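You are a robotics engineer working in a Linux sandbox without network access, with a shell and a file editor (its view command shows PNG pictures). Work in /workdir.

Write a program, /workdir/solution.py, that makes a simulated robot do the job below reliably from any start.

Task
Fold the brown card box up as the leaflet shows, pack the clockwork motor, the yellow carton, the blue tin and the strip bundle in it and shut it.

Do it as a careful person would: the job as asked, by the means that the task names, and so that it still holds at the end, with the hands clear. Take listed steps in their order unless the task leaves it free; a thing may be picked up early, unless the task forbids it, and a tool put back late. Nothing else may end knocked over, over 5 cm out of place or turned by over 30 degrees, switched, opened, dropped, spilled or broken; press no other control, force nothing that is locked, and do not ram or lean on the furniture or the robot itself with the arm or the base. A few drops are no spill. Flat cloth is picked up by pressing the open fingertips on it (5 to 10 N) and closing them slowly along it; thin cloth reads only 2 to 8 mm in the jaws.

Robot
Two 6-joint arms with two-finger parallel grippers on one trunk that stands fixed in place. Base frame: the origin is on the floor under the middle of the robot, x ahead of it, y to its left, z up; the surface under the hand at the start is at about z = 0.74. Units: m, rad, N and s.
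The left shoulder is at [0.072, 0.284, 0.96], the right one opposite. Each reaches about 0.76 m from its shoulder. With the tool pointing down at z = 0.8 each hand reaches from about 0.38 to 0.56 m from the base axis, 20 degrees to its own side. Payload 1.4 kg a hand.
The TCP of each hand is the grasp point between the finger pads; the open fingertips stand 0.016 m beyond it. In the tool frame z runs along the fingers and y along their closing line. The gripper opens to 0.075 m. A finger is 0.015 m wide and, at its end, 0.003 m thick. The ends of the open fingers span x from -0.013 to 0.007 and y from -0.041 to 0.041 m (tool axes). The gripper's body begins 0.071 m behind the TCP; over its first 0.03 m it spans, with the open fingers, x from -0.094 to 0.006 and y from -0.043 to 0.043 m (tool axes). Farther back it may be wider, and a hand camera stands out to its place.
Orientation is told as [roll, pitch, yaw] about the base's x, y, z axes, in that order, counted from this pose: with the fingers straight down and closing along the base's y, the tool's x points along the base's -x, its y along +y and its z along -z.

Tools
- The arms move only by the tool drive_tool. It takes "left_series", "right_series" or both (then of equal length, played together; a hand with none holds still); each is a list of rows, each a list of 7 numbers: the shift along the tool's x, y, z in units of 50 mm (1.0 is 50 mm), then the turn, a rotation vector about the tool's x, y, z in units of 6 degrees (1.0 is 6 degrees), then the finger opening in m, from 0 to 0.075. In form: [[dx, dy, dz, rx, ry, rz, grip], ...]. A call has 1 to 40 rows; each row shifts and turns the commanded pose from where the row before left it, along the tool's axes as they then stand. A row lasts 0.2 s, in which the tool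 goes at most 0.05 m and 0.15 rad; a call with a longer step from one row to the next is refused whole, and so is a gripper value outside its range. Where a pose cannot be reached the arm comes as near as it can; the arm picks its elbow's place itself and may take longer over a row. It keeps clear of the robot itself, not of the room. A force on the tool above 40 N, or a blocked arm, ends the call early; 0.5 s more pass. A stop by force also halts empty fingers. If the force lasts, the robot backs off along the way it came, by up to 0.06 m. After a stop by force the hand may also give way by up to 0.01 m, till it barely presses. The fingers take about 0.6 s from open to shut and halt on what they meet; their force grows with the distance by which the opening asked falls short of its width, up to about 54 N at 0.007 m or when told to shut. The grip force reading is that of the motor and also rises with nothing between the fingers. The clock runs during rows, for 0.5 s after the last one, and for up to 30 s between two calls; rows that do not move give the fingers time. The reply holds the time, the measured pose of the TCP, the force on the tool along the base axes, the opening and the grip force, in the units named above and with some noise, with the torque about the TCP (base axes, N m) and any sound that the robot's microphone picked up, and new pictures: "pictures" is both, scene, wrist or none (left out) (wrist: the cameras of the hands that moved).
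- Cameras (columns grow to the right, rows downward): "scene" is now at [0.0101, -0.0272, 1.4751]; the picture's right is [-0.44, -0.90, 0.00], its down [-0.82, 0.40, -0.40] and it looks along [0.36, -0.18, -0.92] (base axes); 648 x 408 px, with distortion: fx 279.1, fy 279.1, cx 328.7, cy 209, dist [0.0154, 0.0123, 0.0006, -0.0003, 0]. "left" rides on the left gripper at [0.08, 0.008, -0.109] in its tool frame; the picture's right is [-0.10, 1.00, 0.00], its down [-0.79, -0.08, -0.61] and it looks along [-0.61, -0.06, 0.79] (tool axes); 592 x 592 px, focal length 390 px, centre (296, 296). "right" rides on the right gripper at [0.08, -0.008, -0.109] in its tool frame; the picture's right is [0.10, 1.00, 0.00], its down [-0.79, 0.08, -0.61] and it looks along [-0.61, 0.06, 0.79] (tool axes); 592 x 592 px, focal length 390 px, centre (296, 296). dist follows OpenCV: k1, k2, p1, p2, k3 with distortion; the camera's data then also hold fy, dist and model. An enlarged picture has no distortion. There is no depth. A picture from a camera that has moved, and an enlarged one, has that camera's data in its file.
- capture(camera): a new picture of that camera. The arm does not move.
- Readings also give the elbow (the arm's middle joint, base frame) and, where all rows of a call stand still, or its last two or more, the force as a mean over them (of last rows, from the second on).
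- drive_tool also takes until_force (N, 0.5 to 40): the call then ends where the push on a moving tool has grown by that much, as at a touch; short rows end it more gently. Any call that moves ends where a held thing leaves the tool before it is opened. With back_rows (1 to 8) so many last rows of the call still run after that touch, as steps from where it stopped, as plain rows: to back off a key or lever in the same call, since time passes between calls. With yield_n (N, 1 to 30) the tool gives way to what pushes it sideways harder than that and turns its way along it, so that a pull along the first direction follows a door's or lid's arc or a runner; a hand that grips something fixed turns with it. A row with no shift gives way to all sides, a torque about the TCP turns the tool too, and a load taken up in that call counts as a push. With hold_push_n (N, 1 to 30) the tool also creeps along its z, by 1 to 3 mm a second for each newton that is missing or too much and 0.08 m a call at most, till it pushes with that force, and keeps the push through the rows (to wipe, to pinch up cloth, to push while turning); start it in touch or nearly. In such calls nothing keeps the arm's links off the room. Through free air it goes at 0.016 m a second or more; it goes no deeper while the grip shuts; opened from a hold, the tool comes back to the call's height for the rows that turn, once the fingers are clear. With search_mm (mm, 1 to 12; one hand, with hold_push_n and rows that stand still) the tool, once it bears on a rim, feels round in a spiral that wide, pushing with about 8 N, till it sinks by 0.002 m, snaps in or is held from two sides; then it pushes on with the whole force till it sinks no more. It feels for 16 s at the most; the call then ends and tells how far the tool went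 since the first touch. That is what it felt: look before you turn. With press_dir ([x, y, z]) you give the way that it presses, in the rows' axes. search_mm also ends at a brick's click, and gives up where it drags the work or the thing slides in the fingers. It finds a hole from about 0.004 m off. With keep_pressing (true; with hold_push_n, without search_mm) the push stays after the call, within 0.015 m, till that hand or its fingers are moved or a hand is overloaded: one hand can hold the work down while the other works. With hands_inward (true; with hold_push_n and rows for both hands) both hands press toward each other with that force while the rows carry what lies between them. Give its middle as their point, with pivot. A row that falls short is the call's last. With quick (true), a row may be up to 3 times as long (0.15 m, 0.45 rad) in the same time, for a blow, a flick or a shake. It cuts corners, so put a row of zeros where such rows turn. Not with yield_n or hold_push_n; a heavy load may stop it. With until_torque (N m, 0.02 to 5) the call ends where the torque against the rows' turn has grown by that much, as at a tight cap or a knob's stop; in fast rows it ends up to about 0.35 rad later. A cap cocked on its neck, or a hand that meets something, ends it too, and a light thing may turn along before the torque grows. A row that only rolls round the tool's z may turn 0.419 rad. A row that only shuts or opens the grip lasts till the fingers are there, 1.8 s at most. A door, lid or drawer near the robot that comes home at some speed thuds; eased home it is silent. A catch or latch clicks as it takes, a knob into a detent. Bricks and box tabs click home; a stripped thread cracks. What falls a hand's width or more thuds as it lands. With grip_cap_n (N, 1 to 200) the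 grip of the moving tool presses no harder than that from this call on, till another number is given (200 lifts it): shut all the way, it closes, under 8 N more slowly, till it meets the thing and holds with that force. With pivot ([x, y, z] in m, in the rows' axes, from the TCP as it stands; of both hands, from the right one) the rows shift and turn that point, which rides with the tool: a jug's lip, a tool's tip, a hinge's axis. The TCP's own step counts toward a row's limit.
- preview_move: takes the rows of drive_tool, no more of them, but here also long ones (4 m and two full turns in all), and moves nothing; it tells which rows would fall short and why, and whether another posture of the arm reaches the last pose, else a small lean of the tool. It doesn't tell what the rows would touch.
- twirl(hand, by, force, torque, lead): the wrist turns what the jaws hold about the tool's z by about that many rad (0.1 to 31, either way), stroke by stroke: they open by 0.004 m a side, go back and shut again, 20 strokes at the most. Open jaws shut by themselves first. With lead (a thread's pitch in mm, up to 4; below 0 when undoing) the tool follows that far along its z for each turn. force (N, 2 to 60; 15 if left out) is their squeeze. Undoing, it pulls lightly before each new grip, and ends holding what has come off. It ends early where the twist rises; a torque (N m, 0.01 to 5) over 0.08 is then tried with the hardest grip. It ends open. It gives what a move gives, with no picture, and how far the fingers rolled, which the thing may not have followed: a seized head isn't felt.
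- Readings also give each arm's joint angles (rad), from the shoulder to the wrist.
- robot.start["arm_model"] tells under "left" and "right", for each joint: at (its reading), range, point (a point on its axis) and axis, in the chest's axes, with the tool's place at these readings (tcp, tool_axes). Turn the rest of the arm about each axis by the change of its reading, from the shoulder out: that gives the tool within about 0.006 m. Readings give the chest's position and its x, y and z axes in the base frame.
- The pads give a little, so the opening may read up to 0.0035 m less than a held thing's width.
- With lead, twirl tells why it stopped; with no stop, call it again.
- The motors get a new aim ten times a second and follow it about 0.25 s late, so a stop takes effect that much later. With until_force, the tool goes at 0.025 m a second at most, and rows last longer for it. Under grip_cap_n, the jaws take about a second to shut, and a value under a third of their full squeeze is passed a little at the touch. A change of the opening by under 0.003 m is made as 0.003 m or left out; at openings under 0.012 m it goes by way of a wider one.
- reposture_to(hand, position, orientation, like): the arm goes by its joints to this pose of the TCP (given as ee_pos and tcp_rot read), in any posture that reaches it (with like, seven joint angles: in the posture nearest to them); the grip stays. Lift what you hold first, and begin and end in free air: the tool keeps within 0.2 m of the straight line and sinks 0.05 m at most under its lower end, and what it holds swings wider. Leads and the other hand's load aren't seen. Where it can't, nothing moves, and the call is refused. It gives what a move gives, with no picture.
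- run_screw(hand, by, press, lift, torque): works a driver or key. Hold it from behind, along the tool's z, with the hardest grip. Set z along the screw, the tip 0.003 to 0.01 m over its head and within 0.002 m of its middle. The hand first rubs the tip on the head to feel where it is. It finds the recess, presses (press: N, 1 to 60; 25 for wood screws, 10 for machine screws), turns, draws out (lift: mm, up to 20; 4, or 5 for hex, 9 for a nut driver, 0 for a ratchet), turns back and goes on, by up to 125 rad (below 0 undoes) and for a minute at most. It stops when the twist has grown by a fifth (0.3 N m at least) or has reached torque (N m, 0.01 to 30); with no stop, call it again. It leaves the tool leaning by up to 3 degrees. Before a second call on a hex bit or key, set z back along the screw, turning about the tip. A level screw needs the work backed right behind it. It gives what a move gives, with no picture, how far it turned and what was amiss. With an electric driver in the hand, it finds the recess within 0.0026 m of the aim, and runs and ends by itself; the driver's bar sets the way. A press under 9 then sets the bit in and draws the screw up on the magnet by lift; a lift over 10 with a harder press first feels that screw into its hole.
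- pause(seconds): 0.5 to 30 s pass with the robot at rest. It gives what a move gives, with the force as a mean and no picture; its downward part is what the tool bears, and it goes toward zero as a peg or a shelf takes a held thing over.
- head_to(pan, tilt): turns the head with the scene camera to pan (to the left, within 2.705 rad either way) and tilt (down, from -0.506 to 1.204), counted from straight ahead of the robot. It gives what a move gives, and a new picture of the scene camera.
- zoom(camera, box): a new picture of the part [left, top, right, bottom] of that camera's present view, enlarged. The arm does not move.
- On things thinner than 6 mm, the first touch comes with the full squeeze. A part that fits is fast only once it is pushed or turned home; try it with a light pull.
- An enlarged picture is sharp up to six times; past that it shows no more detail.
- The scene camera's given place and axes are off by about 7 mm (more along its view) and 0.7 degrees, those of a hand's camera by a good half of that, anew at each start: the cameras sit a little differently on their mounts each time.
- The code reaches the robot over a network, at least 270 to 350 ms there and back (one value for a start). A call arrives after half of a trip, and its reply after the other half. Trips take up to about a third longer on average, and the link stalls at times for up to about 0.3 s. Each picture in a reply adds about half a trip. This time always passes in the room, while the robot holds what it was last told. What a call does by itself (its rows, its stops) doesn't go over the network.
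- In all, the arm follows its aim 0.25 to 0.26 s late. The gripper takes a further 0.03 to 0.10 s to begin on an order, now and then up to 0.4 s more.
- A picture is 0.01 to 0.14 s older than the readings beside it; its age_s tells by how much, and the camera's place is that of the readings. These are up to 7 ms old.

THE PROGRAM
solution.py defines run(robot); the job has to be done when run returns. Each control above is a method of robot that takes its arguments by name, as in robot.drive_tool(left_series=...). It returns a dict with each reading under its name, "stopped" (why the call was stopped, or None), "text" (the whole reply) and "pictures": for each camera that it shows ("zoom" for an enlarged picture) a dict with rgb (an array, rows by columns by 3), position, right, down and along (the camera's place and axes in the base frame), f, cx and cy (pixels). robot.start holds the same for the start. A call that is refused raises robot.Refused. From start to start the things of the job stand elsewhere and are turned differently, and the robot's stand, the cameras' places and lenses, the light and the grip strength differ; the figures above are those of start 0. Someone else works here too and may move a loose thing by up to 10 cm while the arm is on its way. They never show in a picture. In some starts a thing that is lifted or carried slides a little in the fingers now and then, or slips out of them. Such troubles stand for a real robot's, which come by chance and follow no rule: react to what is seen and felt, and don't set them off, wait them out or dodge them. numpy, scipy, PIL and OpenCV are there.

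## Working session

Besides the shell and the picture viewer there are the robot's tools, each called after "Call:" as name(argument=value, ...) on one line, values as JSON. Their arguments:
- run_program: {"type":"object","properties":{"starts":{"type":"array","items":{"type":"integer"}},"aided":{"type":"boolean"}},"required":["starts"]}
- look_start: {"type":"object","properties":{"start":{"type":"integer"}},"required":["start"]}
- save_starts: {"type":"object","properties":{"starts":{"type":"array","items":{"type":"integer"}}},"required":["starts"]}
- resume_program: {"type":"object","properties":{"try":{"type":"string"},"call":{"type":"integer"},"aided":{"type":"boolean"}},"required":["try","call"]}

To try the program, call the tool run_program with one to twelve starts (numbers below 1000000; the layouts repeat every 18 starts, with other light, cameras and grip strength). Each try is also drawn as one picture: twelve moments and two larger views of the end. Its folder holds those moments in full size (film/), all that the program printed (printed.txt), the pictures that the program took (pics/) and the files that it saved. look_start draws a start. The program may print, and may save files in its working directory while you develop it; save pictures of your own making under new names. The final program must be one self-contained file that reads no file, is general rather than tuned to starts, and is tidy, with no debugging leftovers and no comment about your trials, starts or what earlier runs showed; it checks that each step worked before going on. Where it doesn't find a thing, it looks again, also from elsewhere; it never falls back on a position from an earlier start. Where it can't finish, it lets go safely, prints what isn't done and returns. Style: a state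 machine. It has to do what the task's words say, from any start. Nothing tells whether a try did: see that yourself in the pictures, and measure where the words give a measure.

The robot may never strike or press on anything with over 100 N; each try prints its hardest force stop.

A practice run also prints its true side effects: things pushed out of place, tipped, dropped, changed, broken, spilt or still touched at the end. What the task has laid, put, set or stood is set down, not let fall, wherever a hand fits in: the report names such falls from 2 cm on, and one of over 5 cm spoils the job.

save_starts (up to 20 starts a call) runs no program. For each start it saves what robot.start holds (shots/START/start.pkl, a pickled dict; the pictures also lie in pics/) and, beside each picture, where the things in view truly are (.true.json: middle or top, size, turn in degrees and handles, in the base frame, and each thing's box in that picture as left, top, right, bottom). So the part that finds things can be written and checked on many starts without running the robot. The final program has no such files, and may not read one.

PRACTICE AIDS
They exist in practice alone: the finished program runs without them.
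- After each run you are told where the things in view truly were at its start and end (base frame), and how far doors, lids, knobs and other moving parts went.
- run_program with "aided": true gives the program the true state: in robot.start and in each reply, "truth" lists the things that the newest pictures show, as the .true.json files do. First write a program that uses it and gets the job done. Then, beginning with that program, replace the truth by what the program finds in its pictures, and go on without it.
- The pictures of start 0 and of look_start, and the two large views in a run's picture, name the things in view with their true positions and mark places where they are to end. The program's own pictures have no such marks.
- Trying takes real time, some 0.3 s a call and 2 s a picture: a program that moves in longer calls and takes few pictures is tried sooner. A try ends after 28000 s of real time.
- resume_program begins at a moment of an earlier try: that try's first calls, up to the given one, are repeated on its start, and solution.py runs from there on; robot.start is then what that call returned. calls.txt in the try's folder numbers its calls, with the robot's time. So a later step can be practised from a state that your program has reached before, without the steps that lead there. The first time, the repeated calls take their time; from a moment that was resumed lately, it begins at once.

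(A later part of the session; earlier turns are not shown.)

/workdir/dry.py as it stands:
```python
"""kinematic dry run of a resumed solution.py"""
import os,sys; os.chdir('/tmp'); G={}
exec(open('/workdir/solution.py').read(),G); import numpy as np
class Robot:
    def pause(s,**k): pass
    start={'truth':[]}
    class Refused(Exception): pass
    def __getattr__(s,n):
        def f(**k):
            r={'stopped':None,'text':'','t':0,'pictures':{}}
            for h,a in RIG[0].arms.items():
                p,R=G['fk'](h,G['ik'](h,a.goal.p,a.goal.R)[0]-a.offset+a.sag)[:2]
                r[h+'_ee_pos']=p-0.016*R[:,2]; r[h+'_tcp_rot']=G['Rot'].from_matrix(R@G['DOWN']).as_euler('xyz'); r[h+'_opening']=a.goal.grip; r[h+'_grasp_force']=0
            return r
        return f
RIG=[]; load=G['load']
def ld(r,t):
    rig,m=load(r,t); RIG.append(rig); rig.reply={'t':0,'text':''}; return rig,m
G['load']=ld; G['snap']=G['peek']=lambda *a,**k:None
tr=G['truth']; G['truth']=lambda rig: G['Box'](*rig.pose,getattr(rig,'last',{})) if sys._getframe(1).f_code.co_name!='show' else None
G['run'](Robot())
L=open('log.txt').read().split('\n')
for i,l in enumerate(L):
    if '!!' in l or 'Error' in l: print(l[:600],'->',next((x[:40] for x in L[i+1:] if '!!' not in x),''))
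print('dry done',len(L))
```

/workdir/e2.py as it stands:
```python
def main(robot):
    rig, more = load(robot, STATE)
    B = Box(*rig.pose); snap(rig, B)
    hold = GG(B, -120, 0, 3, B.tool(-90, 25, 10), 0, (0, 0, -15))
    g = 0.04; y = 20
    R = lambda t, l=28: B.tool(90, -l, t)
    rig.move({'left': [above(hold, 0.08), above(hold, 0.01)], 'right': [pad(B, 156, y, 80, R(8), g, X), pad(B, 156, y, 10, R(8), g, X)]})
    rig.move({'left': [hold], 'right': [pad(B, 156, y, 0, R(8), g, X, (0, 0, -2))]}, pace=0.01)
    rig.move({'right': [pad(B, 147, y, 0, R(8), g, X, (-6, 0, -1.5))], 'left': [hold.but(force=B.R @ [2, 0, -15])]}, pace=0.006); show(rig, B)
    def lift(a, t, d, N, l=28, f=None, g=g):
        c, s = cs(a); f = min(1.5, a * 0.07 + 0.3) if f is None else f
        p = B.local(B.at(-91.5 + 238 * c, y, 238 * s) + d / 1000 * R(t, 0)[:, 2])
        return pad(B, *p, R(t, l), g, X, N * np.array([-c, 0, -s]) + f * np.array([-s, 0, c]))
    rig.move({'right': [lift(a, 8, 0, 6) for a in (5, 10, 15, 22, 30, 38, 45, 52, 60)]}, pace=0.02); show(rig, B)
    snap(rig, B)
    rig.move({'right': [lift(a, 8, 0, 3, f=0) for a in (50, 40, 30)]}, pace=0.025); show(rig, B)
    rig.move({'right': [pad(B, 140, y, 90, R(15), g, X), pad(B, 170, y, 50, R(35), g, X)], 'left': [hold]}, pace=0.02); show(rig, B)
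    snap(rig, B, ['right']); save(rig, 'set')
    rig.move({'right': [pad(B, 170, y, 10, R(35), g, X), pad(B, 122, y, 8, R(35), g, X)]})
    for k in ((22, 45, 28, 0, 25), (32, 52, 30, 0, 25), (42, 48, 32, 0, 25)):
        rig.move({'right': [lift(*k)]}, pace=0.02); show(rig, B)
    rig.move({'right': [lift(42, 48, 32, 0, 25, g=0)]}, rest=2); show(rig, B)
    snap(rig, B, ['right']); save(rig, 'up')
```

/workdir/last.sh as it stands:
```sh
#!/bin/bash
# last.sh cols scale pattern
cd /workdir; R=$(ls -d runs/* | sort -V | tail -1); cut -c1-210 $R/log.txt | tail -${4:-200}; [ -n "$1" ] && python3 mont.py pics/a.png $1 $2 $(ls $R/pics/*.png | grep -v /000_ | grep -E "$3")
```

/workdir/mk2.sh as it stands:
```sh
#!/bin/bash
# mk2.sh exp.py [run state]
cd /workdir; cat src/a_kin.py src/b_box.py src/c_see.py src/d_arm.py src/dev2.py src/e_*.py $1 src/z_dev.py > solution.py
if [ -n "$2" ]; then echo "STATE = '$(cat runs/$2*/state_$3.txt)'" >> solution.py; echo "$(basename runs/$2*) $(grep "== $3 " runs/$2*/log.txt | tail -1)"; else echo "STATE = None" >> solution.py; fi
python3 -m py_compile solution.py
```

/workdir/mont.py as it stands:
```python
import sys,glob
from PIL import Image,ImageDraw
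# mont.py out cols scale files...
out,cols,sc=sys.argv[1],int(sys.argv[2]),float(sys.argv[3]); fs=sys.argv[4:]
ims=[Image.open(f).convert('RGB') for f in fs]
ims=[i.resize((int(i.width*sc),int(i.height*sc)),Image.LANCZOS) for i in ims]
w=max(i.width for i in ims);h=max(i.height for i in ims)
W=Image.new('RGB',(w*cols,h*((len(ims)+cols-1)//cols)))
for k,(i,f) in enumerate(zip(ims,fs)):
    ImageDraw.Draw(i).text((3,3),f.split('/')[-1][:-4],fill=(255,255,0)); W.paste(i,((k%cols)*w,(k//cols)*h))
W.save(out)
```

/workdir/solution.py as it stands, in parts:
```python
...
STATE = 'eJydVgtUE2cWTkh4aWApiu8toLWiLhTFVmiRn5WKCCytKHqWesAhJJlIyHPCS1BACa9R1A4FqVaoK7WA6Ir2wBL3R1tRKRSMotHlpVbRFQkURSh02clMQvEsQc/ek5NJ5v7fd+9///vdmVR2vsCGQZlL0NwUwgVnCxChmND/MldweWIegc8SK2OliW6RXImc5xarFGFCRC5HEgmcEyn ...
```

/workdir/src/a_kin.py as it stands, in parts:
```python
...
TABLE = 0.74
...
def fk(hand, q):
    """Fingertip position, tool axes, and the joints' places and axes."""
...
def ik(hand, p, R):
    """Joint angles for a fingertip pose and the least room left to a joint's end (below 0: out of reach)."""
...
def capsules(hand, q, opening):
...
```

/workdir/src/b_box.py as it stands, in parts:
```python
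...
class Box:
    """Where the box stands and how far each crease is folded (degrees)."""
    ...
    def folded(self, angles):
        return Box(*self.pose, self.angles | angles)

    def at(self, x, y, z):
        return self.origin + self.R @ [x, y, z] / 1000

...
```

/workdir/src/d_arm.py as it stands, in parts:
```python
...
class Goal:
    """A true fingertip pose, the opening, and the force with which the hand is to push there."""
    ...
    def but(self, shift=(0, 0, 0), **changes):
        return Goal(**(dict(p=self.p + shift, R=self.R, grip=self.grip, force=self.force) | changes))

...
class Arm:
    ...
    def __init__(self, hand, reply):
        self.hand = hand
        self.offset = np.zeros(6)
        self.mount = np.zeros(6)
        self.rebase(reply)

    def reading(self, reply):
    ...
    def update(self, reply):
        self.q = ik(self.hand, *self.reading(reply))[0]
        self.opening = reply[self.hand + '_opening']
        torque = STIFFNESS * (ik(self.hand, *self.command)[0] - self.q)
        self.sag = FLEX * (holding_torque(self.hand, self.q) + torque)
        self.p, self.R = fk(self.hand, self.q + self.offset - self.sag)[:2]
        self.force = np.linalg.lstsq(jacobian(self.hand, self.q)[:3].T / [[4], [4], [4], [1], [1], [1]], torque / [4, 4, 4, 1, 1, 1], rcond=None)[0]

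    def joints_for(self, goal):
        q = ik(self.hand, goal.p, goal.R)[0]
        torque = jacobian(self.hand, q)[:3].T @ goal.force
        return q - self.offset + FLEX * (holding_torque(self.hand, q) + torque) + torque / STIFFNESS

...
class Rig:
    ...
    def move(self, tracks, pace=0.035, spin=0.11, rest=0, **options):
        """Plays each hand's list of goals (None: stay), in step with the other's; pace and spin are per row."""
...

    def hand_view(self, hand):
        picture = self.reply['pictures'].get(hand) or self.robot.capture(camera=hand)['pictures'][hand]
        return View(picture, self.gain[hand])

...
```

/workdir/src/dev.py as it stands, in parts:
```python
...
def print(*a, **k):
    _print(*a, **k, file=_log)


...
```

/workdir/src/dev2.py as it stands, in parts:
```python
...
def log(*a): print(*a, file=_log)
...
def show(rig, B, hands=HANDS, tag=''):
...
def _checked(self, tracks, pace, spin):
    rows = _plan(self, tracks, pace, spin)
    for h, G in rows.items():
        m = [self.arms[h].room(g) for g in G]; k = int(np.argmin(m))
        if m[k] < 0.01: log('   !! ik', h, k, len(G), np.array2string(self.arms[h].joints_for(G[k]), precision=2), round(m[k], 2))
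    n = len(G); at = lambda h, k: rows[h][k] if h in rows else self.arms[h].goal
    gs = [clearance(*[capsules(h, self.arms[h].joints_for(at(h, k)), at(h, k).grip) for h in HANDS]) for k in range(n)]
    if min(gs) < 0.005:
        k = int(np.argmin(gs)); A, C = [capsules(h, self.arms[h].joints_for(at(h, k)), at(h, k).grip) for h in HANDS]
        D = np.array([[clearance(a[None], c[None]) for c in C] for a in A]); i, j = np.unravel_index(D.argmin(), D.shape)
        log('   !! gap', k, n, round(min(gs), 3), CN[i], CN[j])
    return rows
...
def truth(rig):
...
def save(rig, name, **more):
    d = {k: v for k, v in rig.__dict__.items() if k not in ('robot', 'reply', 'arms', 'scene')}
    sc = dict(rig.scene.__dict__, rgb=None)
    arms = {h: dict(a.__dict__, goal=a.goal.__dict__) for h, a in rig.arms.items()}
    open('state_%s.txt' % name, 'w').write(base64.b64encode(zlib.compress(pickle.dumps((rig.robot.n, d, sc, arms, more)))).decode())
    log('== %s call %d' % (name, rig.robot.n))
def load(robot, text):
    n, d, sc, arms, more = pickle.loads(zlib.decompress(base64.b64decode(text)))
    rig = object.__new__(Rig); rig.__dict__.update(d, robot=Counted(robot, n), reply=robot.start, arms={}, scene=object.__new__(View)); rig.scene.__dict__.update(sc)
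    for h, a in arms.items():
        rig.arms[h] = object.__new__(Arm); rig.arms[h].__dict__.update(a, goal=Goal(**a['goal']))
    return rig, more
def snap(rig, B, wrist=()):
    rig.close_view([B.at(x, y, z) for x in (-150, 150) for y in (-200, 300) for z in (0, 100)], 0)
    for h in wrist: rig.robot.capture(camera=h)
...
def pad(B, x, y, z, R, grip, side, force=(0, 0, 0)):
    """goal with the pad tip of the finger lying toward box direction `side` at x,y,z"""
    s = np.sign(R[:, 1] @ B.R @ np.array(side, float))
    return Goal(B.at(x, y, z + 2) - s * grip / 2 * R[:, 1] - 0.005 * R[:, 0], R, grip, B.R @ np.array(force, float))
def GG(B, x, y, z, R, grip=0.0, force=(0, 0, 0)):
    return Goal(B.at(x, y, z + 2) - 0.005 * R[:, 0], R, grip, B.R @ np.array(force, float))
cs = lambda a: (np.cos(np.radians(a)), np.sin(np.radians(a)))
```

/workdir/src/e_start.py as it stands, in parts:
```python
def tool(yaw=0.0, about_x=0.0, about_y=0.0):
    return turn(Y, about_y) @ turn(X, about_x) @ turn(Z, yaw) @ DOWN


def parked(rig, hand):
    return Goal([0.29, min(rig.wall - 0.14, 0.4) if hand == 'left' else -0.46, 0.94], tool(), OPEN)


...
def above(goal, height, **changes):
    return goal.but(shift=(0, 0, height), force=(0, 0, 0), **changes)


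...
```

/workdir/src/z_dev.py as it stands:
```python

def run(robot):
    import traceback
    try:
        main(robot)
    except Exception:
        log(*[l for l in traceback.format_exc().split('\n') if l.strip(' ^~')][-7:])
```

```bash
cd /workdir && ./last.sh; cat > t.py <<'EOF'
import json,re,glob,collections
exec(open('src/a_kin.py').read())
np.set_printoptions(precision=3,suppress=True)
D=json.load(open(sorted(glob.glob('runs/*/prev.json'))[-1]))
S=[]
print(collections.Counter(re.sub(r'[\d.]+','',d['t'])[:90] for d in D).most_common(5))
for d in D:
    m=re.search(r"row (\d+): the arm would meet the robot's body; short by ([\d.]+) m",d['t'])
    if m and int(m[1])>1: x=0.42-0.008*(int(m[1])-1)+float(m[2]); ty=0
    elif d['t'].startswith('every'): x=0.42-0.008*(d['n']-1); ty=1
    else: continue
    C=capsules('right',ik('right',np.array([x,d['y'],d['z']]),np.array(d['R']))[0],0.04)[2:]
    t=np.linspace(0,1,7)[:,None,None]
    S.append(((C[:,:3]*(1-t)+C[:,3:6]*t).reshape(-1,3),np.tile(C[:,6],7),ty))
P=np.array([s[0] for s in S]);r=S[0][1];ty=np.array([s[2] for s in S])
def dist(x):
    return np.hypot(np.maximum(P[...,0]-x[0],0),np.maximum(np.maximum(P[...,2]-x[1],x[2]-P[...,2]),0))-r
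def res(x):
    d=dist(x).min(1); return np.where(ty==1,np.minimum(d,0),d)*1000
o=least_squares(res,[0.155,0.89,0.86],loss='soft_l1',f_scale=3); print(len(S),(ty==0).sum(),o.x,np.percentile(res(o.x)[ty==0],[0,5,25,50,75,95,100]))
k=dist(o.x).argmin(1)%12; e=res(o.x)
for c in set(k[ty==0]): print(c,(k[ty==0]==c).sum(),np.percentile(e[(k==c)&(ty==0)],[0,50,100]))
post=(np.hypot(P[...,0],P[...,1])-r).min(1); print(np.c_[e,post][(e>10)&(ty==0)])
EOF
python3 t.py
```

```text
[("right hand would fall short: row , , , , , , , , ,  (row : the arm would meet the robot's ", 12), ('right hand would fall short: row , , , , , , , , , , , , , , ,  (row : the arm would meet ', 10), ("right hand would fall short: row , , , , , , , ,  (row : the arm would meet the robot's bo", 10), ('right hand would fall short: row , , , , , , , , , , , , , , , ,  (row : the arm would mee', 10), ('right hand would fall short: row , , , , , , , , , , , ,  (row : the arm would meet the ro', 9)]
160 160 [0.158 0.888 0.768] [-24.011 -17.68   -9.118  -3.057   7.999  18.669  25.337]
1 3 [-19.635 -17.632 -16.073]
2 11 [-24.011 -18.597  10.404]
3 2 [-20.053 -14.691  -9.33 ]
4 30 [-10.     11.916  25.337]
5 13 [-7.25  10.624 22.631]
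7 77 [-14.     -4.537  12.181]
8 10 [-6.     3.824 22.717]
9 4 [3.18  7.844 9.934]
10 10 [ 2.798 10.235 21.876]
[[14.314  0.149]
 [22.631  0.173]
 [12.698  0.153]
 [12.399  0.155]
 [16.422  0.152]
 [10.546  0.16 ]
 [17.915  0.155]
 [20.802  0.191]
 [18.66   0.177]
 [10.404  0.154]
 [13.886  0.146]
 [12.626  0.133]
 [11.434  0.138]
 [12.181  0.231]
 [14.972  0.136]
 [21.876  0.189]
 [14.573  0.211]
 [19.728  0.165]
 [14.177  0.141]
 [10.624  0.193]
 [18.258  0.173]
 [21.122  0.195]
 [22.717  0.215]
 [17.013  0.171]
 [12.819  0.188]
 [18.33   0.204]
 [16.354  0.136]
 [12.575  0.149]
 [11.485  0.142]
 [13.555  0.086]
 [11.876  0.1  ]
 [25.337  0.192]
 [18.837  0.161]
 [11.405  0.141]]
```

```bash
cd /workdir && cat >> t.py <<'EOF'
print('---')
from scipy.optimize import differential_evolution as de
def dist2(x):
    return np.hypot(np.maximum(P[...,0]-x[0]+x[3],0),np.maximum(np.maximum(P[...,2]-x[1]+x[3],x[2]+x[3]-P[...,2]),0))-r-x[3]
o=de(lambda x:np.abs(dist2(x).min(1)).mean(),[(0.1,0.22),(0.8,0.95),(0.5,0.88),(0,0.1)],seed=0,maxiter=60)
e=dist2(o.x).min(1)*1000;k=dist2(o.x).argmin(1)%12; print(o.x,np.percentile(e,[0,5,25,50,75,95,100]))
for c in set(k): print(c,(k==c).sum(),np.percentile(e[k==c],[0,50,100]))
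# the envelope: least x of any capsule surface at each height
for z in np.arange(0.76,1.0,0.02):
    dz=np.abs(P[...,2]-z); x=np.where(dz<r,P[...,0]-np.sqrt(np.maximum(r*r-dz*dz,0)),9).min(1); print(round(z,2),np.percentile(x,[0,3,10,30]))
EOF
python3 t.py | sed -n '/---/,$p'
```

```text
---
[0.22  0.841 0.85  0.   ] [-22.939 -17.884  -1.588   0.011   2.198   7.582  18.615]
3 15 [-22.939 -18.478   5.763]
4 3 [-5.391 -3.396 -2.622]
5 14 [-5.575 -3.938  2.343]
6 23 [-1.67   0.523 12.175]
7 19 [-9.251  0.323 18.615]
8 42 [-1.584  0.374  9.916]
9 11 [-1.588 -0.505  6.993]
10 29 [-1.59   1.147 14.075]
11 4 [-0.195  0.493  2.906]
0.76 [0.111 0.182 0.242 9.   ]
0.78 [0.138 0.158 0.183 0.234]
0.8 [0.153 0.155 0.166 0.195]
0.82 [0.147 0.156 0.165 0.183]
0.84 [0.146 0.156 0.17  0.18 ]
0.86 [0.101 0.147 0.154 0.169]
0.88 [0.048 0.093 0.123 0.16 ]
0.9 [0.034 0.067 0.101 0.142]
0.92 [0.022 0.066 0.104 0.138]
0.94 [0.025 0.08  0.108 0.136]
0.96 [0.053 0.088 0.108 0.137]
0.98 [0.053 0.093 0.105 0.129]
```

```bash
cd /workdir
python3 - <<'EOF'
s=open('src/a_kin.py').read()
s+='''def beads(parts, count=5):
    """Capsules as rows of spheres: middles and radii."""
    t = np.linspace(0, 1, count)[:, None, None]
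    return (parts[:, :3] * (1 - t) + parts[:, 3:6] * t).reshape(-1, 3), np.tile(parts[:, 6], count)


def body_clearance(parts):
    middles, radii = beads(parts[2:])
    return (np.hypot(np.maximum(middles[:, 0] - 0.165, 0), np.maximum(middles[:, 2] - 0.878, 0)) - radii).min()


'''
open('src/a_kin.py','w').write(s)
s=open('src/d_arm.py').read()
s=s.replace("        self.mount = np.zeros(6)\n","        self.mount = np.zeros(6)\n        self.bias = np.zeros(3)\n")
s=s.replace("self.p, self.R = fk(self.hand, self.q + self.offset - self.sag)[:2]\n","self.p, self.R = fk(self.hand, self.q + self.offset - self.sag)[:2]\n        self.p -= self.bias\n")
s=s.replace("        q = ik(self.hand, goal.p, goal.R)[0]\n        torque","        q = ik(self.hand, goal.p + self.bias, goal.R)[0]\n        torque")
s=s.replace("    def hand_view(self, hand):",'''    def touch_down(self, goals, others={}):
        """Lowers fingertips on to the surface that their goals lie on, and learns how far their heights are off."""
        self.move({hand: [goal.but(shift=(0, 0, -0.006), force=(0, 0, -1.5))] for hand, goal in goals.items()} | others, pace=0.012, rest=1)
        for hand, goal in goals.items():
            arm = self.arms[hand]
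            error = np.clip(arm.p[2] - goal.p[2], -0.006, 0.009)
            arm.bias[2] += error
            arm.goal = arm.goal.but(shift=(0, 0, -error))
            arm.update(self.reply)
            log('   touch', hand, round(error * 1000, 1), round(arm.bias[2] * 1000, 1), arm.force)

    def hand_view(self, hand):''')
open('src/d_arm.py','w').write(s)
s=open('src/dev2.py').read()
s=s.replace("B.at(x, y, z + 2)","B.at(x, y, z)")
s=s.replace("rig.arms[h].__dict__.update(a, goal=Goal(**a['goal']))","rig.arms[h].__dict__.update({'bias': np.zeros(3)} | a, goal=Goal(**a['goal']))")
s=s.replace("    n = len(G); at =","""        m = [body_clearance(capsules(h, self.arms[h].joints_for(g), g.grip)) for g in G]; k = int(np.argmin(m))
        if m[k] < 0: log('   !! body', h, k, len(G), round(m[k], 3))
        m = [(lambda c: (np.minimum(c[:, 2], c[:, 5]) - c[:, 6]).min() - TABLE)(capsules(h, ik(h, g.p, g.R)[0], g.grip)[2:10]) for g in G]; k = int(np.argmin(m))
        if m[k] < 0.02: log('   !! low', h, k, len(G), round(m[k], 3))
    n = len(G); at =""")
open('src/dev2.py','w').write(s)
s=open('dry.py').read()
s=s.replace("G['ik'](h,a.goal.p,a.goal.R)","G['ik'](h,np.maximum(a.goal.p,[-9,-9,0.742])+a.bias,a.goal.R)")
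open('dry.py','w').write(s)
s=open('e2.py').read()
s=s.replace("    rig.move({'left': [hold], 'right': [pad(B, 156, y, 0, R(8), g, X, (0, 0, -2))]}, pace=0.01)\n","    rig.touch_down({'left': hold, 'right': pad(B, 156, y, 0, R(8), g, X)})\n")
s=s.replace("[pad(B, 147, y, 0, R(8), g, X, (-6, 0, -1.5))], 'left': [hold.but(","[pad(B, 156, y, -2, R(8), g, X), pad(B, 147, y, -2, R(8), g, X, (-6, 0, -1))], 'left': [hold, hold.but(")
s=s.replace("pad(B, 170, y, 10, R(35), g, X), pad(B, 122, y, 8, R(35), g, X)","pad(B, 150, y, 20, R(20), 0.06, X), pad(B, 122, y, 20, R(30), 0.06, X)").replace("pad(B, 170, y, 50, R(35), g, X)","pad(B, 160, y, 50, R(20), 0.06, X)")
open('e2.py','w').write(s)
EOF
./mk2.sh e2.py 025 flat; python3 dry.py
```

```text
025_start5 == flat call 25
dry done 13
```

Call:
resume_program(try="025_start5", call=25, aided=true)

```text
start 5: the program ran to its end; ended at 100 s after 17 calls; force stops 0; side effects: spares box left side is still touched; picture: runs/032_start5/film.png
truly, at the start (base frame, m): brown card box middle [0.406, -0.016, 0.741], turned -170.0 degrees; brown card box inside top [0.406, -0.018, 0.743], turned -170.0 degrees; yellow carton middle [0.293, 0.322, 0.751], turned 83.0 degrees; blue tin middle [0.36, 0.245, 0.751], turned 101.0 degrees; strip bundle middle [0.418, -0.434, 0.748], turned 124.0 degrees; brown card box right back ear middle [0.307, -0.143, 0.741], turned to 0.0 degrees (shut 90.0, open 0.0); brown card box right front ear middle [0.27, 0.069, 0.741], turned to -0.0 degrees (shut 90.0, open 0.0); brown card box right lid wing middle [0.336, -0.248, 0.741], turned to 0.0 degrees (shut 90.0, open 0.0); brown card box right side middle [0.288, -0.037, 0.741], turned to 0.0 degrees (shut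 90.0, open 0.0); brown card box back wall middle [0.425, -0.124, 0.741], turned to -0.0 degrees (shut 90.0, open 0.0); brown card box wall top middle [0.382, 0.122, 0.741], turned to -0.0 degrees (shut 90.0, open 0.0); brown card box inner wall middle [0.377, 0.152, 0.741], turned to -0.0 degrees (shut 90.0, open 0.0); brown card box front wall middle [0.387, 0.091, 0.741], turned to -0.0 degrees (shut 90.0, open 0.0); brown card box lid middle [0.442, -0.226, 0.741], turned to 0.0 degrees (shut 90.0, open 0.0); brown card box lid flap middle [0.459, -0.324, 0.741], turned to 0.0 degrees (shut 90.0, open 0.0); brown card box left back ear middle [0.542, -0.102, 0.741], turned to 0.0 degrees (shut 90.0, open 0.0)
truly, at the end (base frame, m): brown card box middle [0.412, -0.012, 0.742], turned -178.0 degrees; clockwork motor middle [0.646, -0.328, 0.751], turned 173.0 degrees; brown card box inside top [0.412, -0.014, 0.743], turned -178.0 degrees; yellow carton middle [0.293, 0.322, 0.751], turned 83.0 degrees; blue tin middle [0.36, 0.245, 0.751], turned 101.0 degrees; strip bundle middle [0.418, -0.434, 0.748], turned 124.0 degrees; brown card box left side middle [0.531, -0.008, 0.741], turned to -0.0 degrees (shut 90.0, open 0.0); brown card box left front ear middle [0.527, 0.099, 0.742], turned to 0.0 degrees (shut 90.0, open 0.0); brown card box left back ear middle [0.535, -0.116, 0.742], turned to 0.0 degrees (shut 90.0, open 0.0); brown card box front wall middle [0.408, 0.097, 0.742], turned to 0.0 degrees (shut 90.0, open 0.0); brown card box back wall middle [0.416, -0.122, 0.742], turned to 0.0 degrees (shut 90.0, open 0.0); brown card box right side middle [0.293, -0.016, 0.742], turned to -0.0 degrees (shut 90.0, open 0.0); brown card box wall top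 middle [0.407, 0.128, 0.742], turned to 0.0 degrees (shut 90.0, open 0.0); brown card box right back ear middle [0.297, -0.124, 0.742], turned to 0.0 degrees (shut 90.0, open 0.0); leaflet middle [0.721, -0.022, 0.873], turned -95.0 degrees; brown card box inner wall middle [0.406, 0.158, 0.742], turned to 0.0 degrees (shut 90.0, open 0.0)
truly, parts that move: brown card box right back ear turns from 90 (shut) to 0 (open) degrees: 0 at the start, 0 to 0 on the way, 0 at the end; brown card box right front ear turns from 90 (shut) to 0 (open) degrees: -0 at the start, -0 to -0 on the way, 0 at the end; brown card box right lid wing turns from 90 (shut) to 0 (open) degrees: 0 at the start, 0 to 0.1 on the way, 0.1 at the end; brown card box right side turns from 90 (shut) to 0 (open) degrees: 0 at the start, 0 to 0 on the way, -0 at the end; brown card box back wall turns from 90 (shut) to 0 (open) degrees: -0 at the start, -0.1 to -0 on the way, 0 at the end; brown card box wall top turns from 90 (shut) to 0 (open) degrees: -0 at the start, -0 to -0 on the way, 0 at the end; brown card box inner wall turns from 90 (shut) to 0 (open) degrees: -0 at the start, -0 to -0 on the way, 0 at the end; brown card box front wall turns from 90 (shut) to 0 (open) degrees: -0 at the start, -0 to -0 on the way, 0 at the end
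```

```bash
cd /workdir && ./last.sh 3 0.7 'zoom|right'
```

```text
   touch left 2.0 2.0 [ 1.4 -1.2 -4.3]
   touch right 3.3 3.3 [  3.1   4.4 -13.5]
81 l[-120 6 8]e[-1 1 3]F[3 -0 -16] r[82 7 21]e[-45 -9 18]F[0 0 1]o38.7 | -0 -0 -0
86 l[-120 5 8]e[-1 1 3]F[3 -0 -16] r[-13 24 200]e[-21 9 -11]F[0 0 0]o38.7 | -0 -0 -0
89 l[-120 6 8]e[-1 1 3]F[3 -0 -16] r[77 18 124]e[-18 2 -0]F[1 0 1]o38.7 | -0 -0 -0
90 l[-120 4 8]e[-1 -1 3]F[1 -0 -16] r[131 17 64]e[-2 1 1]F[-0 -0 -1]o60.3 | -0 -0 -0
== set call 35
95 l[-121 4 8]e[-1 -1 3]F[1 -0 -16] r[88 12 93]e[-9 -3 8]F[4 1 3]o39.6 | -0 -0 -0
96 l[-121 4 8]e[-1 -1 3]F[1 -0 -16] r[69 12 133]e[-7 -4 8]F[3 1 2]o39.6 | -0 -0 -0
98 l[-121 4 8]e[-1 -1 3]F[1 -0 -16] r[43 14 162]e[-7 -2 8]F[2 1 1]o39.6 | -0 -0 -0
99 l[-121 4 8]e[-1 -1 3]F[1 -0 -16] r[54 12 149]e[-9 -3 10]F[3 1 2] | -0 -0 -0
== up call 42
```

```bash
cd /workdir
python3 - <<'EOF'
s=open('e2.py').read()
s=s.replace("[pad(B, 156, y, -2, R(8), g, X), pad(B, 147, y, -2, R(8), g, X, (-6, 0, -1))], 'left': [hold, hold.but(","[pad(B, 156, y, -2, R(8), g, X), pad(B, 141, y, -2.5, R(8), g, X), pad(B, 145, y, -2.5, R(8), g, X, (-6, 0, -1))], 'left': [hold, hold, hold.but(")
open('e2.py','w').write(s)
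EOF
./mk2.sh e2.py 025 flat; python3 dry.py
```

```text
025_start5 == flat call 25
dry done 13
```

Call:
resume_program(try="025_start5", call=25, aided=true)

```text
start 5: the program ran to its end; ended at 101 s after 17 calls; force stops 0; side effects: spares box left side is still touched; picture: runs/033_start5/film.png
truly, at the start (base frame, m): brown card box middle [0.406, -0.016, 0.741], turned -170.0 degrees; brown card box inside top [0.406, -0.018, 0.743], turned -170.0 degrees; yellow carton middle [0.293, 0.322, 0.751], turned 83.0 degrees; blue tin middle [0.36, 0.245, 0.751], turned 101.0 degrees; strip bundle middle [0.418, -0.434, 0.748], turned 124.0 degrees; brown card box right back ear middle [0.307, -0.143, 0.741], turned to 0.0 degrees (shut 90.0, open 0.0); brown card box right front ear middle [0.27, 0.069, 0.741], turned to -0.0 degrees (shut 90.0, open 0.0); brown card box right lid wing middle [0.336, -0.248, 0.741], turned to 0.0 degrees (shut 90.0, open 0.0); brown card box right side middle [0.288, -0.037, 0.741], turned to 0.0 degrees (shut 90.0, open 0.0); brown card box back wall middle [0.425, -0.124, 0.741], turned to -0.0 degrees (shut 90.0, open 0.0); brown card box wall top middle [0.382, 0.122, 0.741], turned to -0.0 degrees (shut 90.0, open 0.0); brown card box inner wall middle [0.377, 0.152, 0.741], turned to -0.0 degrees (shut 90.0, open 0.0); brown card box front wall middle [0.387, 0.091, 0.741], turned to -0.0 degrees (shut 90.0, open 0.0); brown card box lid middle [0.442, -0.226, 0.741], turned to 0.0 degrees (shut 90.0, open 0.0); brown card box lid flap middle [0.459, -0.324, 0.741], turned to 0.0 degrees (shut 90.0, open 0.0); brown card box left back ear middle [0.542, -0.102, 0.741], turned to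 0.0 degrees (shut 90.0, open 0.0)
truly, at the end (base frame, m): brown card box middle [0.411, -0.013, 0.743], turned -178.0 degrees; clockwork motor middle [0.646, -0.328, 0.751], turned 173.0 degrees; brown card box inside top [0.411, -0.014, 0.745], turned -178.0 degrees; yellow carton middle [0.293, 0.322, 0.751], turned 83.0 degrees; blue tin middle [0.36, 0.245, 0.751], turned 101.0 degrees; strip bundle middle [0.418, -0.434, 0.748], turned 124.0 degrees; brown card box left side middle [0.53, -0.008, 0.741], turned to 1.1 degrees (shut 90.0, open 0.0); brown card box left front ear middle [0.527, 0.099, 0.742], turned to 0.1 degrees (shut 90.0, open 0.0); brown card box left back ear middle [0.534, -0.116, 0.742], turned to 0.1 degrees (shut 90.0, open 0.0); brown card box front wall middle [0.408, 0.097, 0.743], turned to 0.0 degrees (shut 90.0, open 0.0); brown card box back wall middle [0.415, -0.122, 0.743], turned to -0.0 degrees (shut 90.0, open 0.0); brown card box right side middle [0.292, -0.017, 0.745], turned to 0.0 degrees (shut 90.0, open 0.0); brown card box wall top middle [0.407, 0.127, 0.743], turned to -0.0 degrees (shut 90.0, open 0.0); brown card box right back ear middle [0.296, -0.124, 0.745], turned to -0.0 degrees (shut 90.0, open 0.0); leaflet middle [0.721, -0.022, 0.873], turned -95.0 degrees; brown card box inner wall middle [0.405, 0.158, 0.743], turned to -0.0 degrees (shut 90.0, open 0.0)
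truly, parts that move: brown card box right back ear turns from 90 (shut) to 0 (open) degrees: 0 at the start, 0 to 0 on the way, -0 at the end; brown card box right front ear turns from 90 (shut) to 0 (open) degrees: -0 at the start, -0 to -0 on the way, -0 at the end; brown card box right lid wing turns from 90 (shut) to 0 (open) degrees: 0 at the start, 0 to 0.1 on the way, 0.1 at the end; brown card box right side turns from 90 (shut) to 0 (open) degrees: 0 at the start, 0 to 0 on the way, 0 at the end; brown card box back wall turns from 90 (shut) to 0 (open) degrees: -0 at the start, -0.1 to -0 on the way, -0 at the end; brown card box wall top turns from 90 (shut) to 0 (open) degrees: -0 at the start, -0 to -0 on the way, -0 at the end; brown card box inner wall turns from 90 (shut) to 0 (open) degrees: -0 at the start, -0 to -0 on the way, -0 at the end; brown card box front wall turns from 90 (shut) to 0 (open) degrees: -0 at the start, -0 to -0 on the way, 0 at the end
```

```bash
cd /workdir && ./last.sh 3 0.7 'zoom|right'
```

```text
   touch left 2.0 2.0 [ 1.2 -1.  -4.2]
   touch right 3.2 3.2 [  3.2   4.4 -13.4]
82 l[-119 7 8]e[0 2 3]F[2 -0 -16] r[128 16 3]e[3 1 1]F[-7 -0 -3]o39.3 | -0 -0 -0
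86 l[-119 7 8]e[0 2 3]F[2 -0 -16] r[-13 25 200]e[-21 9 -11]F[0 -0 0]o38.7 | 1 1 -0/1
89 l[-119 7 8]e[0 2 3]F[2 -0 -16] r[78 19 123]e[-18 3 -1]F[0 0 1]o38.7 | 1 1 -0/1
91 l[-120 4 8]e[-0 -1 3]F[0 0 -16] r[131 17 63]e[-2 2 1]F[-0 -0 -1]o60.3 | 1 1 -0/1
== set call 35
95 l[-120 4 8]e[-0 -1 3]F[0 -0 -16] r[88 13 93]e[-9 -2 8]F[3 1 3]o39.6 | 1 1 -0/1
97 l[-120 4 8]e[-0 -1 3]F[0 -0 -16] r[69 12 132]e[-7 -3 7]F[4 2 3]o39.6 | 1 1 -0/1
98 l[-120 4 8]e[-0 -1 3]F[0 -0 -16] r[42 14 162]e[-8 -2 8]F[2 1 2]o39.6 | 1 1 -0/1
100 l[-120 4 8]e[-0 -1 3]F[0 0 -16] r[55 13 149]e[-8 -3 10]F[2 1 1] | 1 1 -0/1
== up call 42
```

```bash
cd /workdir && python3 - <<'EOF'
s=open('e2.py').read()
s=s.replace("""    rig.move({'right': [lift(a, 8, 0, 6) for a in (5, 10, 15, 22, 30, 38, 45, 52, 60)]}, pace=0.02); show(rig, B)
    snap(rig, B)
    rig.move({'right': [lift(a, 8, 0, 3, f=0) for a in (50, 40, 30)]}, pace=0.025); show(rig, B)
""","""    for aa in ((4, 9), (15, 22), (30, 38), (45,), (52,)):
        rig.move({'right': [lift(a, 8, 0, min(11, 7 + a / 6)) for a in aa]}, pace=0.02); show(rig, B)
    rig.move({'right': [lift(a, 8, 0, 4, f=0) for a in (40, 30, 20)]}, pace=0.025); show(rig, B)
""").replace("pad(B, 140, y, 90, R(15), g, X), pad(B, 160, y, 50, R(20), 0.06, X)","pad(B, 150, y, 60, R(10), g, X), pad(B, 160, y, 30, R(12), 0.06, X)")
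s=s[:s.index("    rig.move({'right': [pad(B, 150, y, 20, R(20)")]
s+="""    g = 0.06
    rig.move({'right': [pad(B, 156, y, -1, R(12), g, X), pad(B, 141, y, -1, R(12), g, X), pad(B, 143, y, -1, R(12), g, X, (-4, 0, 0))]}, pace=0.01); show(rig, B)
    for k in ((8, 25, 5, 4, 28), (15, 45, 10, 4, 25), (22, 50, 28, 1, 25), (32, 52, 30, 0, 25), (42, 48, 32, 0, 25), (55, 35, 32, 0, 25)):
        rig.move({'right': [lift(*k, g=g)]}, pace=0.02); show(rig, B)
    rig.move({'right': [lift(55, 35, 32, 0, 25, g=0)]}, rest=2); show(rig, B)
    snap(rig, B, ['right']); save(rig, 'up')
"""
open('e2.py','w').write(s)
EOF
./mk2.sh e2.py 025 flat; python3 dry.py
```

```text
025_start5 == flat call 25
dry done 21
```

Call:
resume_program(try="025_start5", call=25, aided=true)

```text
start 5: the program ran to its end; ended at 108 s after 23 calls; force stops 0; side effects: spares box right side is still touched; spares box left side is still touched; picture: runs/034_start5/film.png
truly, at the start (base frame, m): brown card box middle [0.406, -0.016, 0.741], turned -170.0 degrees; brown card box inside top [0.406, -0.018, 0.743], turned -170.0 degrees; yellow carton middle [0.293, 0.322, 0.751], turned 83.0 degrees; blue tin middle [0.36, 0.245, 0.751], turned 101.0 degrees; strip bundle middle [0.418, -0.434, 0.748], turned 124.0 degrees; brown card box right back ear middle [0.307, -0.143, 0.741], turned to 0.0 degrees (shut 90.0, open 0.0); brown card box right front ear middle [0.27, 0.069, 0.741], turned to -0.0 degrees (shut 90.0, open 0.0); brown card box right lid wing middle [0.336, -0.248, 0.741], turned to 0.0 degrees (shut 90.0, open 0.0); brown card box right side middle [0.288, -0.037, 0.741], turned to 0.0 degrees (shut 90.0, open 0.0); brown card box back wall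 middle [0.425, -0.124, 0.741], turned to -0.0 degrees (shut 90.0, open 0.0); brown card box wall top middle [0.382, 0.122, 0.741], turned to -0.0 degrees (shut 90.0, open 0.0); brown card box inner wall middle [0.377, 0.152, 0.741], turned to -0.0 degrees (shut 90.0, open 0.0); brown card box front wall middle [0.387, 0.091, 0.741], turned to -0.0 degrees (shut 90.0, open 0.0); brown card box lid middle [0.442, -0.226, 0.741], turned to 0.0 degrees (shut 90.0, open 0.0); brown card box lid flap middle [0.459, -0.324, 0.741], turned to 0.0 degrees (shut 90.0, open 0.0); brown card box left back ear middle [0.542, -0.102, 0.741], turned to 0.0 degrees (shut 90.0, open 0.0)
truly, at the end (base frame, m): brown card box middle [0.45, -0.011, 0.815], turned -178.0 degrees; clockwork motor middle [0.646, -0.328, 0.751], turned 173.0 degrees; brown card box inside top [0.451, -0.012, 0.816], turned -178.0 degrees; yellow carton middle [0.293, 0.322, 0.751], turned 83.0 degrees; blue tin middle [0.36, 0.245, 0.751], turned 101.0 degrees; brown card box left side middle [0.533, -0.008, 0.742], turned to 52.1 degrees (shut 90.0, open 0.0); brown card box right side middle [0.379, -0.012, 0.911], turned to 3.9 degrees (shut 90.0, open 0.0); brown card box right back ear middle [0.383, -0.12, 0.912], turned to -0.1 degrees (shut 90.0, open 0.0); brown card box left front ear middle [0.529, 0.099, 0.742], turned to 0.5 degrees (shut 90.0, open 0.0); brown card box right front ear middle [0.375, 0.095, 0.91], turned to -0.2 degrees (shut 90.0, open 0.0); brown card box front wall middle [0.446, 0.099, 0.815], turned to 1.0 degrees (shut 90.0, open 0.0); brown card box back wall middle [0.461, -0.118, 0.822], turned to 20.1 degrees (shut 90.0, open 0.0); brown card box wall top middle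 [0.445, 0.13, 0.815], turned to -0.1 degrees (shut 90.0, open 0.0); leaflet middle [0.721, -0.022, 0.873], turned -95.0 degrees; brown card box inner wall middle [0.445, 0.16, 0.815], turned to -0.0 degrees (shut 90.0, open 0.0); brown card box right lid wing middle [0.435, -0.215, 0.936], turned to -0.0 degrees (shut 90.0, open 0.0)
truly, parts that move: brown card box right back ear turns from 90 (shut) to 0 (open) degrees: 0 at the start, -0.1 to 0 on the way, -0.1 at the end; brown card box right front ear turns from 90 (shut) to 0 (open) degrees: -0 at the start, -0.2 to -0 on the way, -0.2 at the end; brown card box right lid wing turns from 90 (shut) to 0 (open) degrees: 0 at the start, 0 to 0.1 on the way, -0 at the end; brown card box right side turns from 90 (shut) to 0 (open) degrees: 0 at the start, -0.2 to 8.1 on the way, 3.9 at the end; brown card box back wall turns from 90 (shut) to 0 (open) degrees: -0 at the start, -0.1 to 20.1 on the way, 20.1 at the end; brown card box wall top turns from 90 (shut) to 0 (open) degrees: -0 at the start, -0.1 to -0 on the way, -0.1 at the end; brown card box inner wall turns from 90 (shut) to 0 (open) degrees: -0 at the start, -0 to -0 on the way, -0 at the end; brown card box front wall turns from 90 (shut) to 0 (open) degrees: -0 at the start, -0 to 1.6 on the way, 1 at the end
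```

```bash
cd /workdir && ./last.sh 3 0.7 'zoom|right'
```

```text
   touch left 2.1 2.1 [ 1.4 -1.  -4.3]
   touch right 3.2 3.2 [  3.3   4.6 -13.7]
81 l[-120 7 8]e[-0 2 3]F[3 -0 -16] r[127 19 4]e[2 4 1]F[-7 -1 -4]o39.6 | -1 -0 -0
83 l[-120 7 8]e[-0 2 3]F[3 -0 -16] r[126 21 37]e[2 5 -5]F[-8 0 2]o39.6 | -2 -0 -0/8 FS8 NS3 BW2
85 l[-121 6 8]e[-1 2 3]F[3 -0 -16] r[112 23 88]e[2 7 -6]F[-10 0 -1]o39.6 | -7 -0 -0/19 FS19 NS8 BW5
86 l[-121 6 8]e[-1 2 3]F[3 -0 -16] r[45 26 151]e[-32 11 -0]F[-4 -0 -2]o38.7 | -1 1 -0/3 FS3
87 l[-121 6 8]e[-1 2 3]F[3 -0 -16] r[9 27 171]e[-48 12 -3]F[0 0 0]o38.7 | -1 1 -0/3 FS3
88 l[-121 6 8]e[-1 2 3]F[3 -0 -16] r[-4 31 179]e[-40 16 -14]F[0 -0 0]o38.7 | -1 1 -0/3 FS3
91 l[-121 6 8]e[-1 2 3]F[3 -0 -16] r[86 15 95]e[-27 -1 8]F[-0 -0 -0]o38.7 | -1 1 -0/3 FS3
93 l[-120 6 8]e[-1 1 3]F[0 -0 -16] r[130 17 39]e[-2 1 0]F[0 0 0]o60.3 | -1 1 -0/3 FS3
== set call 38
97 l[-121 5 8]e[-1 1 3]F[0 -0 -16] r[115 17 8]e[0 2 0]F[-5 -0 -1]o60.9 | -1 1 -0/2 FS2
98 l[-121 5 8]e[-2 1 3]F[0 -0 -16] r[113 17 41]e[-3 2 -2]F[-2 1 4]o60.6 | -2 1 -0/9 FS9 BW2
100 l[-121 5 8]e[-2 1 3]F[0 -0 -16] r[104 17 81]e[-8 1 4]F[0 1 3]o60.6 | -6 -0 -0/17 FS17 NS2 FW2 BW5
101 l[-121 5 8]e[-2 1 3]F[0 -0 -16] r[94 15 90]e[4 -1 -5]F[-2 0 2]o60.6 | -7 -0 -0/20 FS20 NS2 FW2 BW6
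102 l[-122 5 8]e[-2 1 3]F[0 -0 -16] r[71 15 130]e[1 -1 -2]F[0 1 2]o60.6 | -14 0 -0/31 FS30 NS4 FW2 BW9
104 l[-122 5 8]e[-2 1 3]F[0 -0 -16] r[46 15 155]e[3 -0 -7]F[1 1 3]o60.6 | -23 -0 -0/40 FS39 NS4 FW2 BW13
105 l[-121 5 9]e[-2 1 3]F[0 0 -16] r[9 15 181]e[6 0 -7]F[-2 0 2]o60.6 | -37 0 -0/52 FS51 NS4 BW20
107 l[-121 5 9]e[-2 1 4]F[0 0 -16] r[31 15 165]e[3 -1 -5]F[-2 1 2]o2.1 | -38 0 -0/53 FS52 NS4 BW20
== up call 48
```

```bash
cd /workdir
cp e2.py s1.py; cat > e2.py <<'EOF'
def main(robot):
    rig, more = load(robot, STATE)
    B = Box(*rig.pose); snap(rig, B); y = 20
    def grasp(a, b, g=0.0, r=23, f=(0, 0, 0), l=25):
        c, s = cs(a); c2, s2 = cs(a + b)
        return GG(B, -91.5 + 183 * c + r * c2, y, 1.5 + 183 * s + r * s2, B.tool(90, -l, 90 - a - b), g, f)
    L = rig.arms['left'].goal
    rig.move({'left': [above(L, 0.005), above(L, 0.05).but(p=B.at(-120, -60, 70)), parked(rig, 'left').but(grip=0.0)], 'right': [grasp(50, 6), grasp(42, 15), None]}); show(rig, B)
    for a, b in ((25, 45), (8, 75), (0, 100), (0, 120), (0, 138)):
        rig.move({'right': [grasp(a, b, f=(0, 0, -2))]}, pace=0.025); show(rig, B, ['right'])
    snap(rig, B)
    rig.move({'right': [grasp(0, 110), grasp(0, 80), grasp(0, 80, 0.03), grasp(0, 80, 0.03, 80)]}, pace=0.025); show(rig, B, ['right'])
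    save(rig, 'near')
    B = truth(rig).folded({}); th0 = B.angles['far']
    hold = GG(B, -15, 45, 3, B.tool(90, -30, 0), 0, (0, 0, -18))
    y = -20; t = 10
    def push(a, f=5.0, gap=0):
        c, s = cs(a); R = B.tool(-90, 25, t); w = cs(t + 7)
        if a < 95 + t: x, z = -91.5 - 55.3 * c - 1.5 * s - 14 * w[1] - 3, 1.5 + 55.3 * s - 1.5 * c - 14 * w[0]
        else: x, z = -91.5 - 42 * c - 4.5 * s, 1.5 + 42 * s - 1.5 * c
        d = np.array([cs(min(90 - a, 20))[0], 0, cs(min(90 - a, 20))[1]])
        return GG(B, x - gap, y, max(z, 3), R, 0, f * d / (d @ [s, 0, c]))
    rig.move({'right': [above(hold, 0.08), above(hold, 0.01), hold], 'left': [above(push(th0, 0, 12), 0.08), push(th0, 0, 12), None]}); show(rig, B)
    H = hold.but(force=B.R @ [-3, 0, -18])
    for aa in ((th0, 30, 40), (50, 60), (75, 90), (105, 120), (138,)):
        rig.move({'left': [push(a, min(5.5, (a - th0) * 0.2)) for a in aa], 'right': [H]}, pace=0.015); show(rig, B)
    rig.move({'left': [push(110, 2), push(80, 0), push(70, 0, 10), above(push(70, 0, 10), 0.05)], 'right': [hold]}, pace=0.025); show(rig, B)
    snap(rig, B); rig.pose = truth(rig).pose; save(rig, 'sides')
EOF
./mk2.sh e2.py 034 up; python3 dry.py
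```

```text
034_start5 == up call 48
   !! ik right 2 3 [ 0.53  1.42  0.63  1.69  0.88 -1.13] -0.15 -> 0 r[73 15 17]e[-0 -0 -1]F[0 0 -2]
dry done 18
```

```bash
cd /workdir && sed -i 's/(0, 138)):/(0, 129)):/' e2.py; ./mk2.sh e2.py 034 up; python3 dry.py
```

```text
034_start5 == up call 48
dry done 17
```

Call:
resume_program(try="034_start5", call=48, aided=true)

```text
start 5: the program ran to its end; ended at 134 s after 12 calls; force stops 0; side effects: spares box is still touched; spares box left side is still touched; picture: runs/035_start5/film.png
truly, at the start (base frame, m): brown card box middle [0.406, -0.016, 0.741], turned -170.0 degrees; brown card box inside top [0.406, -0.018, 0.743], turned -170.0 degrees; yellow carton middle [0.293, 0.322, 0.751], turned 83.0 degrees; blue tin middle [0.36, 0.245, 0.751], turned 101.0 degrees; strip bundle middle [0.418, -0.434, 0.748], turned 124.0 degrees; brown card box right back ear middle [0.307, -0.143, 0.741], turned to 0.0 degrees (shut 90.0, open 0.0); brown card box right front ear middle [0.27, 0.069, 0.741], turned to -0.0 degrees (shut 90.0, open 0.0); brown card box right lid wing middle [0.336, -0.248, 0.741], turned to 0.0 degrees (shut 90.0, open 0.0); brown card box right side middle [0.288, -0.037, 0.741], turned to 0.0 degrees (shut 90.0, open 0.0); brown card box back wall middle [0.425, -0.124, 0.741], turned to -0.0 degrees (shut 90.0, open 0.0); brown card box wall top middle [0.382, 0.122, 0.741], turned to -0.0 degrees (shut 90.0, open 0.0); brown card box inner wall middle [0.377, 0.152, 0.741], turned to -0.0 degrees (shut 90.0, open 0.0); brown card box front wall middle [0.387, 0.091, 0.741], turned to -0.0 degrees (shut 90.0, open 0.0); brown card box lid middle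 [0.442, -0.226, 0.741], turned to 0.0 degrees (shut 90.0, open 0.0); brown card box lid flap middle [0.459, -0.324, 0.741], turned to 0.0 degrees (shut 90.0, open 0.0); brown card box left back ear middle [0.542, -0.102, 0.741], turned to 0.0 degrees (shut 90.0, open 0.0)
truly, at the end (base frame, m): brown card box middle [0.417, -0.015, 0.741], turned -178.0 degrees; brown card box inside top [0.417, -0.016, 0.743], turned -178.0 degrees; yellow carton middle [0.293, 0.322, 0.751], turned 83.0 degrees; blue tin middle [0.36, 0.245, 0.751], turned 101.0 degrees; brown card box left side middle [0.528, -0.011, 0.761], turned to 45.4 degrees (shut 90.0, open 0.0); brown card box back wall middle [0.421, -0.124, 0.743], turned to 2.8 degrees (shut 90.0, open 0.0); brown card box left front ear middle [0.524, 0.097, 0.761], turned to 0.8 degrees (shut 90.0, open 0.0); brown card box left back ear middle [0.531, -0.118, 0.761], turned to 0.1 degrees (shut 90.0, open 0.0); brown card box right back ear middle [0.318, -0.126, 0.767], turned to -1.3 degrees (shut 90.0, open 0.0); brown card box right side middle [0.315, -0.018, 0.767], turned to 66.7 degrees (shut 90.0, open 0.0); brown card box lid middle [0.424, -0.228, 0.746], turned to -1.2 degrees (shut 90.0, open 0.0); brown card box front wall middle [0.413, 0.095, 0.742], turned to 0.5 degrees (shut 90.0, open 0.0); leaflet middle [0.721, -0.022, 0.873], turned -95.0 degrees; brown card box wall top middle [0.412, 0.125, 0.742], turned to -0.1 degrees (shut 90.0, open 0.0); brown card box left lid wing middle [0.532, -0.227, 0.747], turned to 1.4 degrees (shut 90.0, open 0.0); brown card box right front ear middle [0.311, 0.089, 0.767], turned to -0.2 degrees (shut 90.0, open 0.0)
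truly, parts that move: brown card box right back ear turns from 90 (shut) to 0 (open) degrees: 0 at the start, -3.1 to 0 on the way, -1.3 at the end; brown card box right front ear turns from 90 (shut) to 0 (open) degrees: -0 at the start, -0.2 to -0 on the way, -0.2 at the end; brown card box right lid wing turns from 90 (shut) to 0 (open) degrees: 0 at the start, 0 to 0.1 on the way, -0 at the end; brown card box right side turns from 90 (shut) to 0 (open) degrees: 0 at the start, -0.2 to 126.7 on the way, 66.7 at the end; brown card box back wall turns from 90 (shut) to 0 (open) degrees: -0 at the start, -0.1 to 20.1 on the way, 2.8 at the end; brown card box wall top turns from 90 (shut) to 0 (open) degrees: -0 at the start, -0.1 to -0 on the way, -0.1 at the end; brown card box inner wall turns from 90 (shut) to 0 (open) degrees: -0 at the start, -0 to -0 on the way, -0 at the end; brown card box front wall turns from 90 (shut) to 0 (open) degrees: -0 at the start, -0 to 1.6 on the way, 0.5 at the end
```

```bash
cd /workdir && ./last.sh 3 0.7 'zoom|right'
```

```text
114 l[113 -403 198]e[1 1 -2]F[-0 -0 1] r[50 12 151]e[-8 -4 6]F[2 1 1]o2.1 | -33 -1 -0/42 FS32 NS13 BW10 LID2
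115 r[75 12 103]e[-8 -4 0]F[3 2 1]o2.1 | -16 0 -0/25 FS27 NS42 BW7
117 r[86 12 52]e[-7 -3 -0]F[2 1 1]o2.1 | -8 1 -0/8 FS27 NS73 BW4
118 r[80 13 26]e[-7 -2 -1]F[1 1 -1]o2.1 | -7 1 -0/1 FS27 NS98 NBE-2 BW3
120 r[73 14 22]e[-6 -2 -1]F[1 0 -2]o2.1 | -7 0 0 FS26 NS118 NBE-3 BW2
121 r[68 14 19]e[-8 -1 -2]F[1 0 -2]o2.1 | -8 -1 1 FS26 NS127 NBE-3 BW2
125 r[104 17 80]e[-2 2 -3]F[1 0 2]o30.0 | -5 3 -0 FS26 NS67 BW3
== near call 57
   !! ik left 14 21 [ 0.48  1.33  0.24  1.22  1.28 -0.98] -0.17
130 l[-161 -16 13]e[-1 -1 -0]F[0 -0 0] r[-10 47 6]e[5 6 0]F[-0 -0 -20] | 0 0 0 FS26 NS67 BW3
133 l[-139 -16 22]e[2 -0 -3]F[3 -0 2] r[-8 47 5]e[7 6 -0]F[-3 -0 -20] | 0 0 0 FS41 NS67 BW3
   !! gap 0 3 0.005 rail1 j5
CUT None ['left hand out of reach, approached as far as the arm can: row 2 (row 2: the arm would meet the other arm; short by 0.01 m and 0.017 rad)']
  File "solution.py", line 831, in run     main(robot)   File "solution.py", line 824, in main     rig.move({'left': [push(a, min(5.5, (a - th0) * 0.2)) for a in aa], 'right': [H]}, pace=0.015); show(rig, B)   
```

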